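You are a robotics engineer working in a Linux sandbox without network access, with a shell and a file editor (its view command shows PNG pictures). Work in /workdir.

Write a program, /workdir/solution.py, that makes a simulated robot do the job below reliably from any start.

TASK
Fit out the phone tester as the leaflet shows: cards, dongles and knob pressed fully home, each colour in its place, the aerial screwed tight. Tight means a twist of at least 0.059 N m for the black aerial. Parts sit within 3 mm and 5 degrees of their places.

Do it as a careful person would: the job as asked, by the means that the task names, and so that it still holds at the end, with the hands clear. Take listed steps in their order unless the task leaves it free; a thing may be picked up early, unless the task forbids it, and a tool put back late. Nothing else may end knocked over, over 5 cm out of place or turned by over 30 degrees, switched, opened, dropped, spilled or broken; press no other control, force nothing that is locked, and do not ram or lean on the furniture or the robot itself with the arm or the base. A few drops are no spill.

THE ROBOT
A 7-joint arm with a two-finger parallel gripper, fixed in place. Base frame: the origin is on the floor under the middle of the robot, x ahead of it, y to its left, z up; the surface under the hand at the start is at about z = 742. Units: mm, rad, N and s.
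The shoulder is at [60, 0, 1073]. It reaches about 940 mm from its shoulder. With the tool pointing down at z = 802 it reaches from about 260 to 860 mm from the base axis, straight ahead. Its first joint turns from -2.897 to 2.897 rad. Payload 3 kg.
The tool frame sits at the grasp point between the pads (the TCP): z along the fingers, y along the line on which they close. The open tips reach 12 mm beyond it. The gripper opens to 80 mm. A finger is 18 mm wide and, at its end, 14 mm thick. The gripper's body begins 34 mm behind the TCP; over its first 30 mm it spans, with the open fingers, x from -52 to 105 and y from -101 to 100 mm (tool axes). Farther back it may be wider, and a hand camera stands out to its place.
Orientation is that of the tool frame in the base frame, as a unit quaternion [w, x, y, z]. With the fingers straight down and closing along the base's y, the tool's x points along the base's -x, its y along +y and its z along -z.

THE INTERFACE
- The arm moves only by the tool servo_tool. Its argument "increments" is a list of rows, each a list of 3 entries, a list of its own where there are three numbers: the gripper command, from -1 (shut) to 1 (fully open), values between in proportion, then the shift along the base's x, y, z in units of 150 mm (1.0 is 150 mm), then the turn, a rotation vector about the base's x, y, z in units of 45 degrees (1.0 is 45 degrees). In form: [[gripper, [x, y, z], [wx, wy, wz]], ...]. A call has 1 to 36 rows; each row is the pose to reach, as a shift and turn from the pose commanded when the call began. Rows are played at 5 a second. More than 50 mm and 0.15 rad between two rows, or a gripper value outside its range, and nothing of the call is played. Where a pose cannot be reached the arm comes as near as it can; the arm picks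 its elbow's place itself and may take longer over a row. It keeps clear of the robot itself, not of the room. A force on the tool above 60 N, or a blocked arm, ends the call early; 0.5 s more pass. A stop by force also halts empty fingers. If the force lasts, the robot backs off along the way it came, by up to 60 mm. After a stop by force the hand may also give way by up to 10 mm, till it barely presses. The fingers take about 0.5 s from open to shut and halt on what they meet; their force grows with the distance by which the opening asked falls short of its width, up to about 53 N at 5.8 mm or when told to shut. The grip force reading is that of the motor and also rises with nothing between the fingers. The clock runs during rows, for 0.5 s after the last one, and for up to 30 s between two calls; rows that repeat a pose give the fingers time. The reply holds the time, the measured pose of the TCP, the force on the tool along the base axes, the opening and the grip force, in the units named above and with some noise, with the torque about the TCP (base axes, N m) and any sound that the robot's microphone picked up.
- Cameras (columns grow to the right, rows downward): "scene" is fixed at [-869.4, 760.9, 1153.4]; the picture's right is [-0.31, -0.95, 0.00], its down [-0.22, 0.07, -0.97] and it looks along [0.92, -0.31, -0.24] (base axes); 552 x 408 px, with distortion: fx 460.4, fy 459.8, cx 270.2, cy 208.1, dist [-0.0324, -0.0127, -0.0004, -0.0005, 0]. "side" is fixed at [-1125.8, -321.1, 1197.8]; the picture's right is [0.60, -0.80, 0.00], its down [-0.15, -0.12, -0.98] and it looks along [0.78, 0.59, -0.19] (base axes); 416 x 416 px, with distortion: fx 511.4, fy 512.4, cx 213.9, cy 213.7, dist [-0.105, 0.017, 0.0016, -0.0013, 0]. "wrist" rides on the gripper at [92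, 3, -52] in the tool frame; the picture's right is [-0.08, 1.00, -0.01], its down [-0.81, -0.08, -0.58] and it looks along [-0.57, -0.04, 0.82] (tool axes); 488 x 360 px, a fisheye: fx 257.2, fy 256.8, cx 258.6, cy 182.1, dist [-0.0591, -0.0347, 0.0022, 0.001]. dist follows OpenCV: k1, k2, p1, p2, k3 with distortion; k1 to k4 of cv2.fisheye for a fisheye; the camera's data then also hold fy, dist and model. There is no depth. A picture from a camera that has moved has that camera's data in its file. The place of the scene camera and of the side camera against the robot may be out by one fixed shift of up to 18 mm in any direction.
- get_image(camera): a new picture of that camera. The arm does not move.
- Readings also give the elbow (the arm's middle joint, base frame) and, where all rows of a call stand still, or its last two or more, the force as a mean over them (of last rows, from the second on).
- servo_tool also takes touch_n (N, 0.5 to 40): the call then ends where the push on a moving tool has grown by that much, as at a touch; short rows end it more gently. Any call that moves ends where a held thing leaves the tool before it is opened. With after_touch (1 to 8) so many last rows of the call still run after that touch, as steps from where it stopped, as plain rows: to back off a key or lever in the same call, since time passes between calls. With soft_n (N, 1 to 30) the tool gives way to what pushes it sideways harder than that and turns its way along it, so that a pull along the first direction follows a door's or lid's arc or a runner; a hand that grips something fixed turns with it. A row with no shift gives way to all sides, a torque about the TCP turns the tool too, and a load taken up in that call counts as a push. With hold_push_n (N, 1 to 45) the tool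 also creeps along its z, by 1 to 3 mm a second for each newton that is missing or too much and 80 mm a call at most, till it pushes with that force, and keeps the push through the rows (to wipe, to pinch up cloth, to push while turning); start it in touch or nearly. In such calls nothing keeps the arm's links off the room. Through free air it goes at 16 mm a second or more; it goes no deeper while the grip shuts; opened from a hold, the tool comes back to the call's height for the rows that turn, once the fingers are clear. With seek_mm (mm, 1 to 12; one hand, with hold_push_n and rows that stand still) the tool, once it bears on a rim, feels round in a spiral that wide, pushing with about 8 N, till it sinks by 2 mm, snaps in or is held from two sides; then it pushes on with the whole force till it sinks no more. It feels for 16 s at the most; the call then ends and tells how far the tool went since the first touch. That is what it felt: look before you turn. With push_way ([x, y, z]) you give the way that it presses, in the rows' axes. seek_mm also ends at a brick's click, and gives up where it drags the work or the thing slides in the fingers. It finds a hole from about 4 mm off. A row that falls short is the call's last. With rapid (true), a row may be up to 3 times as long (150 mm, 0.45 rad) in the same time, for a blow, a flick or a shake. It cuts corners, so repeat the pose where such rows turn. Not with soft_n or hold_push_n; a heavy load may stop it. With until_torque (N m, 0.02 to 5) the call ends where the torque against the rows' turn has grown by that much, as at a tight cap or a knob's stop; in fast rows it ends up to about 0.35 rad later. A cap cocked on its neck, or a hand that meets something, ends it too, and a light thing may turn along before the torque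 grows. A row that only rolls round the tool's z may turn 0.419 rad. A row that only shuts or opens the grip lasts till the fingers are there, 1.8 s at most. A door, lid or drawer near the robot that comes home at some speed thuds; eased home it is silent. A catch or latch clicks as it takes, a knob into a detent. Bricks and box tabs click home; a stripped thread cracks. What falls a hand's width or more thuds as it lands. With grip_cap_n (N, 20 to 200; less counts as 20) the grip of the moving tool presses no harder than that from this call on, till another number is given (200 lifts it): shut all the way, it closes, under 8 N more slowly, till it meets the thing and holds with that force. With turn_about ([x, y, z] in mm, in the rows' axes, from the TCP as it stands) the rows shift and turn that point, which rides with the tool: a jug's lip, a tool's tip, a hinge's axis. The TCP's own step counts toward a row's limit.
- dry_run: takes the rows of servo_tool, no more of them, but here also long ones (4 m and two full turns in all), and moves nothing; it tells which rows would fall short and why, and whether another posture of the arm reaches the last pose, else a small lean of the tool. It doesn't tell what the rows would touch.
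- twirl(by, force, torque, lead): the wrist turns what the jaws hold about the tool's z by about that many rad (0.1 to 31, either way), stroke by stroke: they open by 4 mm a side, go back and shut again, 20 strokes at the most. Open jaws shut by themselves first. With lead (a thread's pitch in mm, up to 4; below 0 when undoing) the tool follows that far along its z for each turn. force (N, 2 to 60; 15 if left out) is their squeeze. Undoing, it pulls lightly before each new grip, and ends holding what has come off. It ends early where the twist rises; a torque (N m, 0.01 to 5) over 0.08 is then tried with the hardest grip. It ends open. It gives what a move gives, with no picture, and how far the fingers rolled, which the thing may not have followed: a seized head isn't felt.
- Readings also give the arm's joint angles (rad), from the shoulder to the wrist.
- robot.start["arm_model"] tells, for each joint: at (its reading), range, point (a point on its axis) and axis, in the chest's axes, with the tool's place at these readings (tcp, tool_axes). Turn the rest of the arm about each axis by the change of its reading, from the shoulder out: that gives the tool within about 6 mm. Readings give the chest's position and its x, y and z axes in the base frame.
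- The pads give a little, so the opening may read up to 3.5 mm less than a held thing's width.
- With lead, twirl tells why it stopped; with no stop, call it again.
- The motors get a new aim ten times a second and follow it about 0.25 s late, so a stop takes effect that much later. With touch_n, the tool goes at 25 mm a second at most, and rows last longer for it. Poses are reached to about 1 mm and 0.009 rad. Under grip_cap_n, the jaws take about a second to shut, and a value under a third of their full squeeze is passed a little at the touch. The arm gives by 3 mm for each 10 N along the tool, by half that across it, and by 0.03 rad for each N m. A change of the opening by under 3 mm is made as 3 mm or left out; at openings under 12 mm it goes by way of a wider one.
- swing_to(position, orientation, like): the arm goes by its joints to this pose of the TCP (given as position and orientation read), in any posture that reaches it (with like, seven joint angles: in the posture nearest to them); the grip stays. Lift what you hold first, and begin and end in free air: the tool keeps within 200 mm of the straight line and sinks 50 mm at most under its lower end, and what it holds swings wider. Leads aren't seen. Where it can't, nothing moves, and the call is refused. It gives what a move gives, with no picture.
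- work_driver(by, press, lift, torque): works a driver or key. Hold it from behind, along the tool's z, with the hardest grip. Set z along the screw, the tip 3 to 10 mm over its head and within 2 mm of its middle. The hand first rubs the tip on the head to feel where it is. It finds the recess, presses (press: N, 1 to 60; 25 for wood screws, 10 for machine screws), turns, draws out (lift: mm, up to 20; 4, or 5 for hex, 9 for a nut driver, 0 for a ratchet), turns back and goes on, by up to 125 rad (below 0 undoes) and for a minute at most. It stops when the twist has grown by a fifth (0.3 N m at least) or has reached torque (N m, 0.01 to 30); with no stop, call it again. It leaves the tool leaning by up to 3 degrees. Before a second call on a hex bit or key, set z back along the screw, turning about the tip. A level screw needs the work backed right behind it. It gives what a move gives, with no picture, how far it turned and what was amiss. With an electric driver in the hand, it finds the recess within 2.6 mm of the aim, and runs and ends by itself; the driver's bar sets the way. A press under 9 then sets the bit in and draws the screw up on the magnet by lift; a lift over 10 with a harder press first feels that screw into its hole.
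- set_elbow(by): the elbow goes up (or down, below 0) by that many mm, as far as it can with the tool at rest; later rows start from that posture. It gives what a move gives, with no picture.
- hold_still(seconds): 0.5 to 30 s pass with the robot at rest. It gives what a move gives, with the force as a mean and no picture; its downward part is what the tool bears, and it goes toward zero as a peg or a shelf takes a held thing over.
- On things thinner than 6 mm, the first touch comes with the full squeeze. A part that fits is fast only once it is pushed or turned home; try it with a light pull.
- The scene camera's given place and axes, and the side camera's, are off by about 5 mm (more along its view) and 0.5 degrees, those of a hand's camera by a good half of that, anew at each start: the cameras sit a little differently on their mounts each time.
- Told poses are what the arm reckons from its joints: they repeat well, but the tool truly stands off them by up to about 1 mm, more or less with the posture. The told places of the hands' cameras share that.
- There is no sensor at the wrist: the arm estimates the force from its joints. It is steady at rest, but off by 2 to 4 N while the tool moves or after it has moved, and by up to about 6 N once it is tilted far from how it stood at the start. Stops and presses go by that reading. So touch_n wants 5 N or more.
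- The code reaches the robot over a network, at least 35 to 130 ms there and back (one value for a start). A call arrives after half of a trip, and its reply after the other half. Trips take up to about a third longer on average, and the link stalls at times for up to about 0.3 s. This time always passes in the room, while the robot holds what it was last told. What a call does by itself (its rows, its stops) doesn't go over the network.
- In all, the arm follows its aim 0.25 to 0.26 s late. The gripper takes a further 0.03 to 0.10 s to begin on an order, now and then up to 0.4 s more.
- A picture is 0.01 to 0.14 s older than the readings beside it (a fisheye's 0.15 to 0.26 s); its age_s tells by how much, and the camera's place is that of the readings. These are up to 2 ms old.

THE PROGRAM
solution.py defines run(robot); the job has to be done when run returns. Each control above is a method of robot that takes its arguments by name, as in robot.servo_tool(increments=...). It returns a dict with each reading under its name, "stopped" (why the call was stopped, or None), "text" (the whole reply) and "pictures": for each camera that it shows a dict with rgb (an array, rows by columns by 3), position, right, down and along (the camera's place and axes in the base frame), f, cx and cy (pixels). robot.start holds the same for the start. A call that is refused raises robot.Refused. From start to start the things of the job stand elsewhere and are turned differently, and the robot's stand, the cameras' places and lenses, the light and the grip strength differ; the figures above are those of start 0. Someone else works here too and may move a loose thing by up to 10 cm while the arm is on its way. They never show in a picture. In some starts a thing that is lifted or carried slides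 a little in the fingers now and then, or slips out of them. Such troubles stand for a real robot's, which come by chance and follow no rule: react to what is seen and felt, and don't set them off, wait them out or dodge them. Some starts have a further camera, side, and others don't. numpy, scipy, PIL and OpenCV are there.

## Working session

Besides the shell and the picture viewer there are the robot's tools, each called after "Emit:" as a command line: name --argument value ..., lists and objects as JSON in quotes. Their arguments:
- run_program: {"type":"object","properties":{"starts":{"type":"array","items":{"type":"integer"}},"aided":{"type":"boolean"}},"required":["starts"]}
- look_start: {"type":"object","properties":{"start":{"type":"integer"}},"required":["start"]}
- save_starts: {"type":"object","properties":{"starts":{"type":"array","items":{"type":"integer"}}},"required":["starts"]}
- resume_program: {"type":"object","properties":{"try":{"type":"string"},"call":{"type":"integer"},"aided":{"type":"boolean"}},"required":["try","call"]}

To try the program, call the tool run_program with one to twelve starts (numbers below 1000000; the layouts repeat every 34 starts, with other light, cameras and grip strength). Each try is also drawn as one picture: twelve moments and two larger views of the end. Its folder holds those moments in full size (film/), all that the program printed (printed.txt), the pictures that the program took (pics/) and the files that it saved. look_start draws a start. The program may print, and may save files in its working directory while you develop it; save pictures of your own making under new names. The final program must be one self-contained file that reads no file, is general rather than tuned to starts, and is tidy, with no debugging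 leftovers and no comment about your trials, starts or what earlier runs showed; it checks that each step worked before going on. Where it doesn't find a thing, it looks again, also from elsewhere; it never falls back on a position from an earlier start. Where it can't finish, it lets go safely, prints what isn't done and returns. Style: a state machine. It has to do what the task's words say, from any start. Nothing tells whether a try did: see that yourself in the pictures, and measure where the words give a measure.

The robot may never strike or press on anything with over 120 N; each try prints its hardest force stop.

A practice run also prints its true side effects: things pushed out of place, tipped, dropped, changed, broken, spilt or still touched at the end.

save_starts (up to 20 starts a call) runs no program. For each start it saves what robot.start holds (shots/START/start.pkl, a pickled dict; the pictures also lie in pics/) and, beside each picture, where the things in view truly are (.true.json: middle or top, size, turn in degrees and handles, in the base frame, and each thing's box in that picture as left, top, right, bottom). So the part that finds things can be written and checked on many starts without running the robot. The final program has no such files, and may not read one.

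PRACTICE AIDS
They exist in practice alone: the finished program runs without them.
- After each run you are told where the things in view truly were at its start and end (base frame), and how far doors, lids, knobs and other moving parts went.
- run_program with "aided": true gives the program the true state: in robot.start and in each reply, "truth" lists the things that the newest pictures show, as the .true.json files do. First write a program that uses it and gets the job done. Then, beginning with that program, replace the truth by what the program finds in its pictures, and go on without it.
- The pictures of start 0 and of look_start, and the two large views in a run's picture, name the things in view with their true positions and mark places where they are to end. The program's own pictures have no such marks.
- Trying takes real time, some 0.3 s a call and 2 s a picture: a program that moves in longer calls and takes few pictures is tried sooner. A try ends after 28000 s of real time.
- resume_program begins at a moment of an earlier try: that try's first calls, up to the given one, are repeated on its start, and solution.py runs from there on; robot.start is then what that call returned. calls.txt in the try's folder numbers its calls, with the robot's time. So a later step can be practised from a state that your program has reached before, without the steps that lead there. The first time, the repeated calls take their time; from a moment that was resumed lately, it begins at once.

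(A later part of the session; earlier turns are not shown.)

Emit:
run_program --starts '[77,91,78,79,80,81,82,83,84,85,86,87]' --aided true

```text
start 77: the program ran to its end; ended at 626 s after 321 calls; force stops 0; side effects: none; picture: runs/032_start77/film.png
truly, at the start (base frame, mm): green test card middle [154.0, 642.0, 773.0], turned 92.0 degrees; red test card middle [158.0, 549.0, 773.0], turned 92.0 degrees; black test card middle [152.0, 688.0, 773.0], turned -88.0 degrees; blue test card middle [156.0, 596.0, 773.0], turned 92.0 degrees; yellow dongle middle [526.0, 611.0, 776.0], turned 92.0 degrees; purple dongle middle [522.0, 703.0, 776.0], turned 92.0 degrees; white dongle middle [524.0, 657.0, 776.0], turned 92.0 degrees; orange dongle middle [527.0, 564.0, 776.0], turned 92.0 degrees; black aerial middle [385.0, 508.0, 789.0], turned 2.0 degrees; silver knob middle [393.0, 761.0, 752.0], turned -153.0 degrees
truly, at the end (base frame, mm): green test card middle [267.0, 674.0, 796.0], turned 2.0 degrees; red test card middle [303.0, 675.0, 796.0], turned 2.0 degrees; black test card middle [339.0, 677.0, 796.0], turned 2.0 degrees; blue test card middle [375.0, 678.0, 796.0], turned 2.0 degrees; yellow dongle middle [269.0, 610.0, 796.0], turned 2.0 degrees; purple dongle middle [305.0, 611.0, 796.0], turned -178.0 degrees; white dongle middle [342.0, 613.0, 796.0], turned 2.0 degrees; orange dongle middle [377.0, 613.0, 796.0], turned 2.0 degrees; black aerial middle [417.0, 686.0, 816.0], turned -177.0 degrees; silver knob middle [420.0, 619.0, 783.0], turned -3.0 degrees; tester leaflet middle [381.0, 938.0, 869.0], turned -3.0 degrees; duster middle [695.0, 641.0, 765.0], its own corners [[727.0, 653.0, 745.0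], [664.0, 723.0, 746.0], [717.0, 713.0, 765.0], [726.0, 541.0, 745.0]], 19% lying open
0 setbacks;  ['The tester is fitted out.']

start 91: the program ran to its end; ended at 730 s after 372 calls; force stops 0; side effects: none; picture: runs/032_start91/film.png
truly, at the start (base frame, mm): green test card middle [497.0, 554.0, 763.0], turned 59.0 degrees; red test card middle [450.0, 474.0, 763.0], turned 59.0 degrees; black test card middle [521.0, 594.0, 763.0], turned -121.0 degrees; blue test card middle [474.0, 515.0, 763.0], turned 59.0 degrees; yellow dongle middle [792.0, 326.0, 766.0], turned 59.0 degrees; orange dongle middle [816.0, 366.0, 766.0], turned 59.0 degrees; white dongle middle [839.0, 406.0, 766.0], turned -121.0 degrees; purple dongle middle [768.0, 286.0, 766.0], turned -121.0 degrees; black aerial middle [618.0, 317.0, 779.0], turned -31.0 degrees; silver knob middle [686.0, 346.0, 742.0], turned -81.0 degrees
truly, at the end (base frame, mm): green test card middle [608.0, 520.0, 787.0], turned -31.0 degrees; red test card middle [640.0, 502.0, 787.0], turned -31.0 degrees; black test card middle [671.0, 484.0, 786.0], turned -31.0 degrees; blue test card middle [703.0, 465.0, 786.0], turned -31.0 degrees; yellow dongle middle [575.0, 464.0, 786.0], turned -30.0 degrees; orange dongle middle [606.0, 446.0, 787.0], turned 149.0 degrees; white dongle middle [638.0, 427.0, 786.0], turned -30.0 degrees; purple dongle middle [670.0, 410.0, 786.0], turned 149.0 degrees; black aerial middle [742.0, 448.0, 806.0], turned 112.0 degrees; silver knob middle [708.0, 391.0, 773.0], turned -7.0 degrees; tester leaflet middle [861.0, 640.0, 864.0], turned -11.0 degrees; duster middle [951.0, 260.0, 755.0], its own corners [[985.0, 253.0, 735.0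], [969.0, 346.0, 736.0], [1009.0, 308.0, 755.0], [923.0, 159.0, 735.0]], 19% lying open
0 setbacks;  ['The tester is fitted out.']

start 78: the program ran to its end; ended at 567 s after 283 calls; force stops 0; side effects: none; picture: runs/032_start78/film.png
truly, at the start (base frame, mm): green test card middle [451.0, 504.0, 774.0], turned 56.0 degrees; red test card middle [427.0, 467.0, 774.0], turned -124.0 degrees; black test card middle [476.0, 541.0, 774.0], turned -124.0 degrees; blue test card middle [401.0, 429.0, 774.0], turned -124.0 degrees; yellow dongle middle [784.0, 335.0, 777.0], turned -124.0 degrees; purple dongle middle [709.0, 224.0, 777.0], turned -124.0 degrees; white dongle middle [734.0, 261.0, 777.0], turned 56.0 degrees; orange dongle middle [759.0, 298.0, 777.0], turned 56.0 degrees; black aerial middle [567.0, 258.0, 789.0], turned -36.0 degrees; silver knob middle [773.0, 378.0, 754.0], turned -134.0 degrees
truly, at the end (base frame, mm): green test card middle [563.0, 462.0, 797.0], turned -34.0 degrees; red test card middle [592.0, 442.0, 796.0], turned -34.0 degrees; black test card middle [621.0, 423.0, 796.0], turned -34.0 degrees; blue test card middle [650.0, 403.0, 797.0], turned -34.0 degrees; yellow dongle middle [528.0, 411.0, 796.0], turned 146.0 degrees; purple dongle middle [557.0, 390.0, 797.0], turned 146.0 degrees; white dongle middle [586.0, 371.0, 796.0], turned -33.0 degrees; orange dongle middle [615.0, 351.0, 796.0], turned -34.0 degrees; black aerial middle [687.0, 385.0, 815.0], turned -46.0 degrees; silver knob middle [651.0, 332.0, 783.0], turned -88.0 degrees; tester leaflet middle [836.0, 544.0, 879.0], turned -35.0 degrees; duster middle [888.0, 185.0, 767.0], its own corners [[921.0, 176.0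, 747.0], [911.0, 270.0, 748.0], [948.0, 230.0, 767.0], [854.0, 86.0, 747.0]], 19% lying open
0 setbacks;  ['The tester is fitted out.']

start 79: the program ran to its end; ended at 553 s after 280 calls; force stops 0; side effects: none; picture: runs/032_start79/film.png
truly, at the start (base frame, mm): green test card middle [602.0, -91.0, 764.0], turned 9.0 degrees; red test card middle [647.0, -84.0, 764.0], turned -171.0 degrees; black test card middle [514.0, -104.0, 764.0], turned 9.0 degrees; blue test card middle [558.0, -97.0, 764.0], turned 9.0 degrees; yellow dongle middle [616.0, -463.0, 767.0], turned 9.0 degrees; orange dongle middle [660.0, -456.0, 767.0], turned 9.0 degrees; white dongle middle [571.0, -470.0, 767.0], turned 9.0 degrees; purple dongle middle [705.0, -449.0, 767.0], turned 9.0 degrees; black aerial middle [493.0, -343.0, 779.0], turned -77.0 degrees; silver knob middle [441.0, -171.0, 744.0], turned 15.0 degrees
truly, at the end (base frame, mm): green test card middle [647.0, -201.0, 787.0], turned -81.0 degrees; red test card middle [653.0, -235.0, 787.0], turned -81.0 degrees; black test card middle [658.0, -270.0, 787.0], turned -81.0 degrees; blue test card middle [664.0, -305.0, 787.0], turned -81.0 degrees; yellow dongle middle [585.0, -210.0, 787.0], turned 99.0 degrees; orange dongle middle [590.0, -245.0, 787.0], turned 99.0 degrees; white dongle middle [596.0, -280.0, 787.0], turned 99.0 degrees; purple dongle middle [602.0, -314.0, 786.0], turned -81.0 degrees; black aerial middle [676.0, -345.0, 806.0], turned -122.0 degrees; silver knob middle [612.0, -355.0, 773.0], turned 89.0 degrees; tester leaflet middle [925.0, -269.0, 865.0], turned -93.0 degrees; duster middle [666.0, -627.0, 757.0], its own corners [[681.0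, -658.0, 737.0], [743.0, -587.0, 737.0], [739.0, -641.0, 757.0], [569.0, -670.0, 737.0]], 19% lying open
0 setbacks;  ['The tester is fitted out.']

start 80: the program ran to its end; ended at 849 s after 410 calls; force stops 0; side effects: none; picture: runs/032_start80/film.png
truly, at the start (base frame, mm): green test card middle [533.0, -73.0, 763.0], turned 15.0 degrees; red test card middle [623.0, -50.0, 763.0], turned 15.0 degrees; black test card middle [668.0, -38.0, 763.0], turned -165.0 degrees; blue test card middle [579.0, -61.0, 763.0], turned 15.0 degrees; yellow dongle middle [718.0, -407.0, 765.0], turned 15.0 degrees; orange dongle middle [763.0, -395.0, 765.0], turned 15.0 degrees; white dongle middle [627.0, -431.0, 765.0], turned 15.0 degrees; purple dongle middle [673.0, -419.0, 765.0], turned 15.0 degrees; black aerial middle [542.0, -304.0, 778.0], turned -75.0 degrees; silver knob middle [756.0, -356.0, 742.0], turned -103.0 degrees
truly, at the end (base frame, mm): green test card middle [678.0, -152.0, 787.0], turned -75.0 degrees; red test card middle [687.0, -187.0, 787.0], turned -75.0 degrees; black test card middle [697.0, -223.0, 786.0], turned -75.0 degrees; blue test card middle [707.0, -258.0, 786.0], turned -75.0 degrees; yellow dongle middle [614.0, -169.0, 787.0], turned 105.0 degrees; orange dongle middle [624.0, -204.0, 787.0], turned 105.0 degrees; white dongle middle [634.0, -239.0, 786.0], turned 105.0 degrees; purple dongle middle [642.0, -275.0, 787.0], turned 105.0 degrees; black aerial middle [723.0, -298.0, 806.0], turned -8.0 degrees; silver knob middle [658.0, -315.0, 773.0], turned 52.0 degrees; tester leaflet middle [914.0, -186.0, 862.0], turned -96.0 degrees; duster middle [740.0, -578.0, 755.0], its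 own corners [[758.0, -607.0, 735.0], [813.0, -529.0, 735.0], [814.0, -584.0, 755.0], [648.0, -630.0, 735.0]], 19% lying open
4 setbacks;  ['The tester is fitted out.']

start 81: the program ran to its end; ended at 568 s after 284 calls; force stops 0; side effects: none; picture: runs/032_start81/film.png
truly, at the start (base frame, mm): green test card middle [103.0, 721.0, 769.0], turned 36.0 degrees; red test card middle [67.0, 694.0, 769.0], turned 36.0 degrees; black test card middle [141.0, 748.0, 769.0], turned -144.0 degrees; blue test card middle [30.0, 666.0, 769.0], turned 36.0 degrees; yellow dongle middle [323.0, 423.0, 772.0], turned -144.0 degrees; orange dongle middle [286.0, 396.0, 772.0], turned -144.0 degrees; white dongle middle [360.0, 450.0, 772.0], turned 36.0 degrees; purple dongle middle [249.0, 368.0, 772.0], turned 36.0 degrees; black aerial middle [122.0, 455.0, 785.0], turned -54.0 degrees; silver knob middle [-21.0, 565.0, 749.0], turned 15.0 degrees
truly, at the end (base frame, mm): green test card middle [193.0, 646.0, 792.0], turned -54.0 degrees; red test card middle [214.0, 616.0, 793.0], turned -54.0 degrees; black test card middle [236.0, 587.0, 792.0], turned -54.0 degrees; blue test card middle [257.0, 558.0, 792.0], turned -54.0 degrees; yellow dongle middle [142.0, 607.0, 792.0], turned -53.0 degrees; orange dongle middle [163.0, 578.0, 792.0], turned 127.0 degrees; white dongle middle [185.0, 549.0, 792.0], turned -53.0 degrees; purple dongle middle [206.0, 520.0, 792.0], turned -53.0 degrees; black aerial middle [287.0, 528.0, 812.0], turned 124.0 degrees; silver knob middle [234.0, 488.0, 779.0], turned 1.0 degrees; tester leaflet middle [469.0, 702.0, 883.0], turned -42.0 degrees; duster middle [406.0, 273.0, 762.0],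 its own corners [[435.0, 253.0, 742.0], [457.0, 345.0, 742.0], [478.0, 294.0, 762.0], [341.0, 191.0, 742.0]], 19% lying open
1 setbacks;  ['The tester is fitted out.']

start 82: the program ran to its end; ended at 536 s after 272 calls; force stops 0; side effects: none; picture: runs/032_start82/film.png
truly, at the start (base frame, mm): green test card middle [285.0, 602.0, 773.0], turned 81.0 degrees; red test card middle [278.0, 556.0, 773.0], turned 81.0 degrees; black test card middle [292.0, 649.0, 773.0], turned -99.0 degrees; blue test card middle [271.0, 509.0, 773.0], turned 81.0 degrees; yellow dongle middle [644.0, 500.0, 775.0], turned 81.0 degrees; purple dongle middle [658.0, 594.0, 775.0], turned 81.0 degrees; white dongle middle [637.0, 453.0, 775.0], turned 81.0 degrees; orange dongle middle [651.0, 547.0, 775.0], turned 81.0 degrees; black aerial middle [478.0, 432.0, 788.0], turned -4.0 degrees; silver knob middle [317.0, 693.0, 751.0], turned -55.0 degrees
truly, at the end (base frame, mm): green test card middle [400.0, 613.0, 796.0], turned -9.0 degrees; red test card middle [437.0, 607.0, 796.0], turned -9.0 degrees; black test card middle [473.0, 602.0, 796.0], turned -9.0 degrees; blue test card middle [510.0, 596.0, 797.0], turned -9.0 degrees; yellow dongle middle [390.0, 547.0, 797.0], turned -9.0 degrees; purple dongle middle [427.0, 541.0, 797.0], turned -8.0 degrees; white dongle middle [463.0, 536.0, 796.0], turned -8.0 degrees; orange dongle middle [500.0, 531.0, 796.0], turned -8.0 degrees; black aerial middle [553.0, 595.0, 816.0], turned -132.0 degrees; silver knob middle [543.0, 528.0, 782.0], turned 35.0 degrees; tester leaflet middle [564.0, 836.0, 886.0], turned -8.0 degrees; duster middle [816.0, 499.0, 764.0], its own corners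 [[850.0, 504.0, 744.0], [801.0, 585.0, 745.0], [851.0, 565.0, 764.0], [828.0, 394.0, 744.0]], 19% lying open
0 setbacks;  ['The tester is fitted out.']

start 83: the program ran to its end; ended at 746 s after 365 calls; force stops 0; side effects: none; picture: runs/032_start83/film.png
truly, at the start (base frame, mm): green test card middle [93.0, 630.0, 758.0], turned 98.0 degrees; red test card middle [106.0, 545.0, 758.0], turned 98.0 degrees; black test card middle [99.0, 588.0, 758.0], turned 98.0 degrees; blue test card middle [87.0, 674.0, 758.0], turned -82.0 degrees; yellow dongle middle [453.0, 727.0, 761.0], turned 98.0 degrees; orange dongle middle [459.0, 684.0, 761.0], turned 98.0 degrees; white dongle middle [472.0, 598.0, 761.0], turned 98.0 degrees; purple dongle middle [466.0, 641.0, 761.0], turned 98.0 degrees; black aerial middle [329.0, 517.0, 773.0], turned 13.0 degrees; silver knob middle [467.0, 518.0, 739.0], turned 20.0 degrees
truly, at the end (base frame, mm): green test card middle [206.0, 674.0, 780.0], turned 8.0 degrees; red test card middle [240.0, 679.0, 780.0], turned 8.0 degrees; black test card middle [274.0, 684.0, 780.0], turned 8.0 degrees; blue test card middle [307.0, 689.0, 780.0], turned 8.0 degrees; yellow dongle middle [215.0, 615.0, 781.0], turned 8.0 degrees; orange dongle middle [248.0, 619.0, 781.0], turned 8.0 degrees; white dongle middle [282.0, 624.0, 781.0], turned 9.0 degrees; purple dongle middle [317.0, 629.0, 780.0], turned -172.0 degrees; black aerial middle [346.0, 700.0, 799.0], turned -133.0 degrees; silver knob middle [355.0, 638.0, 768.0], turned 96.0 degrees; tester leaflet middle [196.0, 864.0, 856.0], turned 13.0 degrees; duster middle [631.0, 688.0, 753.0], its own corners [[662.0, 703.0, 732.0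], [591.0, 766.0, 733.0], [646.0, 761.0, 753.0], [672.0, 591.0, 732.0]], 19% lying open
5 setbacks;  ['The tester is fitted out.']

start 84: the program ran to its end; ended at 616 s after 304 calls; force stops 0; side effects: none; picture: runs/032_start84/film.png
truly, at the start (base frame, mm): green test card middle [459.0, 507.0, 765.0], turned 53.0 degrees; red test card middle [405.0, 436.0, 765.0], turned 53.0 degrees; black test card middle [486.0, 543.0, 765.0], turned -127.0 degrees; blue test card middle [433.0, 472.0, 765.0], turned 53.0 degrees; yellow dongle middle [728.0, 249.0, 768.0], turned 53.0 degrees; purple dongle middle [755.0, 285.0, 768.0], turned -127.0 degrees; white dongle middle [782.0, 321.0, 768.0], turned 53.0 degrees; orange dongle middle [701.0, 213.0, 768.0], turned -127.0 degrees; black aerial middle [553.0, 258.0, 780.0], turned -37.0 degrees; silver knob middle [516.0, 238.0, 745.0], turned 62.0 degrees
truly, at the end (base frame, mm): green test card middle [568.0, 459.0, 788.0], turned -37.0 degrees; red test card middle [596.0, 439.0, 788.0], turned -37.0 degrees; black test card middle [624.0, 417.0, 788.0], turned -37.0 degrees; blue test card middle [652.0, 396.0, 788.0], turned -37.0 degrees; yellow dongle middle [530.0, 409.0, 789.0], turned -37.0 degrees; purple dongle middle [558.0, 388.0, 788.0], turned 143.0 degrees; white dongle middle [587.0, 367.0, 788.0], turned -36.0 degrees; orange dongle middle [615.0, 346.0, 788.0], turned 143.0 degrees; black aerial middle [688.0, 376.0, 807.0], turned 50.0 degrees; silver knob middle [650.0, 324.0, 775.0], turned 18.0 degrees; tester leaflet middle [797.0, 596.0, 880.0], turned -55.0 degrees; duster middle [878.0, 165.0, 759.0], its own corners [[910.0, 154.0, 738.0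], [906.0, 248.0, 739.0], [940.0, 206.0, 759.0], [838.0, 68.0, 738.0]], 19% lying open
2 setbacks;  ['The tester is fitted out.']

start 85: the program ran to its end; ended at 650 s after 339 calls; force stops 0; side effects: none; picture: runs/032_start85/film.png
truly, at the start (base frame, mm): green test card middle [64.0, 557.0, 769.0], turned -88.0 degrees; red test card middle [61.0, 643.0, 769.0], turned 92.0 degrees; black test card middle [65.0, 513.0, 769.0], turned -88.0 degrees; blue test card middle [62.0, 600.0, 769.0], turned -88.0 degrees; yellow dongle middle [434.0, 567.0, 772.0], turned 92.0 degrees; purple dongle middle [431.0, 654.0, 772.0], turned 92.0 degrees; white dongle middle [435.0, 524.0, 772.0], turned 92.0 degrees; orange dongle middle [432.0, 611.0, 772.0], turned 92.0 degrees; black aerial middle [284.0, 461.0, 784.0], turned 5.0 degrees; silver knob middle [429.0, 453.0, 750.0], turned 67.0 degrees; tester leaflet middle [250.0, 874.0, 883.0], turned -17.0 degrees
truly, at the end (base frame, mm): green test card middle [180.0, 631.0, 791.0], turned 2.0 degrees; red test card middle [213.0, 631.0, 792.0], turned 2.0 degrees; black test card middle [248.0, 633.0, 791.0], turned 2.0 degrees; blue test card middle [282.0, 632.0, 792.0], turned 2.0 degrees; yellow dongle middle [182.0, 569.0, 791.0], turned 2.0 degrees; purple dongle middle [215.0, 570.0, 791.0], turned -178.0 degrees; white dongle middle [250.0, 572.0, 791.0], turned 2.0 degrees; orange dongle middle [284.0, 573.0, 791.0], turned 2.0 degrees; black aerial middle [321.0, 640.0, 810.0], turned 10.0 degrees; silver knob middle [323.0, 577.0, 778.0], turned 157.0 degrees; tester leaflet middle [250.0, 874.0, 883.0], turned -17.0 degrees; duster middle [603.0, 595.0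, 763.0], its own corners [[636.0, 607.0, 743.0], [573.0, 677.0, 744.0], [626.0, 666.0, 763.0], [633.0, 494.0, 743.0]], 19% lying open
0 setbacks;  ['The tester is fitted out.']

start 86: the program ran to its end; ended at 694 s after 361 calls; force stops 0; side effects: none; picture: runs/032_start86/film.png
truly, at the start (base frame, mm): green test card middle [102.0, 715.0, 779.0], turned 95.0 degrees; red test card middle [106.0, 668.0, 779.0], turned 95.0 degrees; black test card middle [113.0, 573.0, 779.0], turned -85.0 degrees; blue test card middle [109.0, 621.0, 779.0], turned 95.0 degrees; yellow dongle middle [474.0, 697.0, 782.0], turned 95.0 degrees; orange dongle middle [471.0, 745.0, 782.0], turned 95.0 degrees; white dongle middle [482.0, 602.0, 782.0], turned 95.0 degrees; purple dongle middle [478.0, 650.0, 782.0], turned 95.0 degrees; black aerial middle [341.0, 542.0, 795.0], turned 5.0 degrees; silver knob middle [404.0, 528.0, 758.0], turned -151.0 degrees
truly, at the end (base frame, mm): green test card middle [214.0, 704.0, 803.0], turned 5.0 degrees; red test card middle [252.0, 707.0, 803.0], turned 5.0 degrees; black test card middle [289.0, 710.0, 803.0], turned 5.0 degrees; blue test card middle [326.0, 713.0, 803.0], turned 5.0 degrees; yellow dongle middle [219.0, 638.0, 803.0], turned 5.0 degrees; orange dongle middle [257.0, 641.0, 804.0], turned -176.0 degrees; white dongle middle [294.0, 644.0, 803.0], turned 5.0 degrees; purple dongle middle [331.0, 647.0, 803.0], turned 5.0 degrees; black aerial middle [369.0, 722.0, 823.0], turned 50.0 degrees; silver knob middle [374.0, 654.0, 789.0], turned -92.0 degrees; tester leaflet middle [336.0, 904.0, 893.0], turned 1.0 degrees; duster middle [646.0, 688.0, 771.0], its own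 corners [[678.0, 701.0, 751.0], [611.0, 769.0, 751.0], [665.0, 760.0, 771.0], [681.0, 589.0, 751.0]], 19% lying open
1 setbacks;  ['The tester is fitted out.']

start 87: the program ran to its end; ended at 577 s after 270 calls; force stops 0; side effects: none; picture: runs/032_start87/film.png
truly, at the start (base frame, mm): green test card middle [49.0, 567.0, 775.0], turned 95.0 degrees; red test card middle [53.0, 521.0, 775.0], turned 95.0 degrees; black test card middle [42.0, 656.0, 775.0], turned -85.0 degrees; blue test card middle [45.0, 612.0, 775.0], turned 95.0 degrees; yellow dongle middle [418.0, 596.0, 778.0], turned 95.0 degrees; orange dongle middle [414.0, 641.0, 778.0], turned 95.0 degrees; white dongle middle [421.0, 551.0, 778.0], turned 95.0 degrees; purple dongle middle [410.0, 686.0, 778.0], turned 95.0 degrees; black aerial middle [281.0, 488.0, 790.0], turned 5.0 degrees; silver knob middle [19.0, 757.0, 755.0], turned 54.0 degrees
truly, at the end (base frame, mm): green test card middle [158.0, 647.0, 799.0], turned 5.0 degrees; red test card middle [193.0, 651.0, 798.0], turned 5.0 degrees; black test card middle [229.0, 653.0, 798.0], turned 5.0 degrees; blue test card middle [264.0, 656.0, 798.0], turned 5.0 degrees; yellow dongle middle [163.0, 584.0, 798.0], turned 4.0 degrees; orange dongle middle [198.0, 587.0, 798.0], turned 5.0 degrees; white dongle middle [234.0, 590.0, 798.0], turned 5.0 degrees; purple dongle middle [269.0, 594.0, 798.0], turned 5.0 degrees; black aerial middle [304.0, 665.0, 817.0], turned 127.0 degrees; silver knob middle [310.0, 601.0, 785.0], turned -110.0 degrees; tester leaflet middle [267.0, 853.0, 887.0], turned 0.0 degrees; duster middle [585.0, 634.0, 768.0], its own corners [[617.0, 647.0,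 748.0], [551.0, 714.0, 749.0], [605.0, 706.0, 768.0], [621.0, 535.0, 748.0]], 19% lying open
1 setbacks;  ['The tester is fitted out.']
```

```bash
cd /workdir && python3 dev/story.py '032*' | cut -c1-300; grep -n "force on the tool passed" runs/032*/log.txt | cut -c1-260
```

```text
032_start77
   knob p-15w22 @73,-30,37t0
032_start78
032_start79
032_start80
   knob CH:noroom @137,52,8t0 p-15w22 PI:met @137,52,8t0 p-15w22 PI:met @137,52,8t0 p-15w22 PI:met @137,52,8t0 p-15w22
032_start81
   aerial p0w9 IN:notin
032_start82
   black ca p0w7 slid
032_start83
   purple d p0w8 CA:noway* @-110,-164,24t0 p0w17
   aerial p0w8 IN:notin p0w8 PI:moved @137,28,6t92 p-73w8s
032_start84
   yellow d p0w9 IN:notin
   white do p0w9 IN:notin
032_start85
032_start86
   yellow d p-7w9 PI:slip @210,27,14t112 p-124w39s>lie @-46,-108,4t90 p-90w18s>lie @-40,-118,4t90 p-70w19s
032_start87
   aerial p0w8 IN:notin
032_start91
```

```bash
cd /workdir && ls && ls src dev && wc -l src/*.py && cat dev/build.sh
```

```text
dev
mont.py
pics
runs
shots
solution.py
src
start0
summ.py
summ2.py
v
dev:
40_finders.v3.txt
base.py
build.sh
cal20.pkl
cal22.pkl
cal3.pkl
cal8.pkl
cam.py
cases.pkl
cases.py
cases_old.pkl
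dims.py
ed.py
exp.py
exp2.py
exp3.py
fb.py
fcol.py
fit0.py
fv
fv.py
hard.txt
kb.py
mkexp.py
paints.pkl
par.sh
res.py
sheet.py
sim.py
sol.py
state.py
story.py
sv
sv.py
svcol.py
t1.py
t10.py
t11.py
t12.py
t13.py
t14.py
t15.py
t16.py
t16b.py
t17.py
t18.py
t19.py
t2.py
t20.py
t21.py
t22.py
t23.py
t24.py
t25.py
t26.py
t27.py
t28.py
t29.py
t3.py
t30.py
t31.py
t32.py
t33.py
t34.py
t35.py
t36.py
t37.py
t38.py
t39.py
t4.py
t40.py
t41.py
t42.py
t43.py
t44.py
t45.py
t46.py
t47.py
t48.py
t49.py
t5.py
t50.py
t51.py
t52.py
t53.py
t54.py
t55.py
t56.py
t57.py
t58.py
t59.py
t6.py
t60.py
t61.py
t62.py
t63.py
t64.py
t65.py
t66.py
t67.py
t7.py
t8.py
t9.py
tail.py
util.py

src:
00_head.py
10_geometry.py
20_models.py
30_vision.py
40_finders.py
50_arm.py
60_plan.py
70_job.py
    30 src/00_head.py
   265 src/10_geometry.py
   167 src/20_models.py
   276 src/30_vision.py
   352 src/40_finders.py
   197 src/50_arm.py
   355 src/60_plan.py
   436 src/70_job.py
  2078 total
#!/bin/bash
cd /workdir; cat src/*.py > dev/sol.py; cat src/*.py $1 > solution.py; python3 -c "import ast;ast.parse(open('/workdir/solution.py').read())"
```

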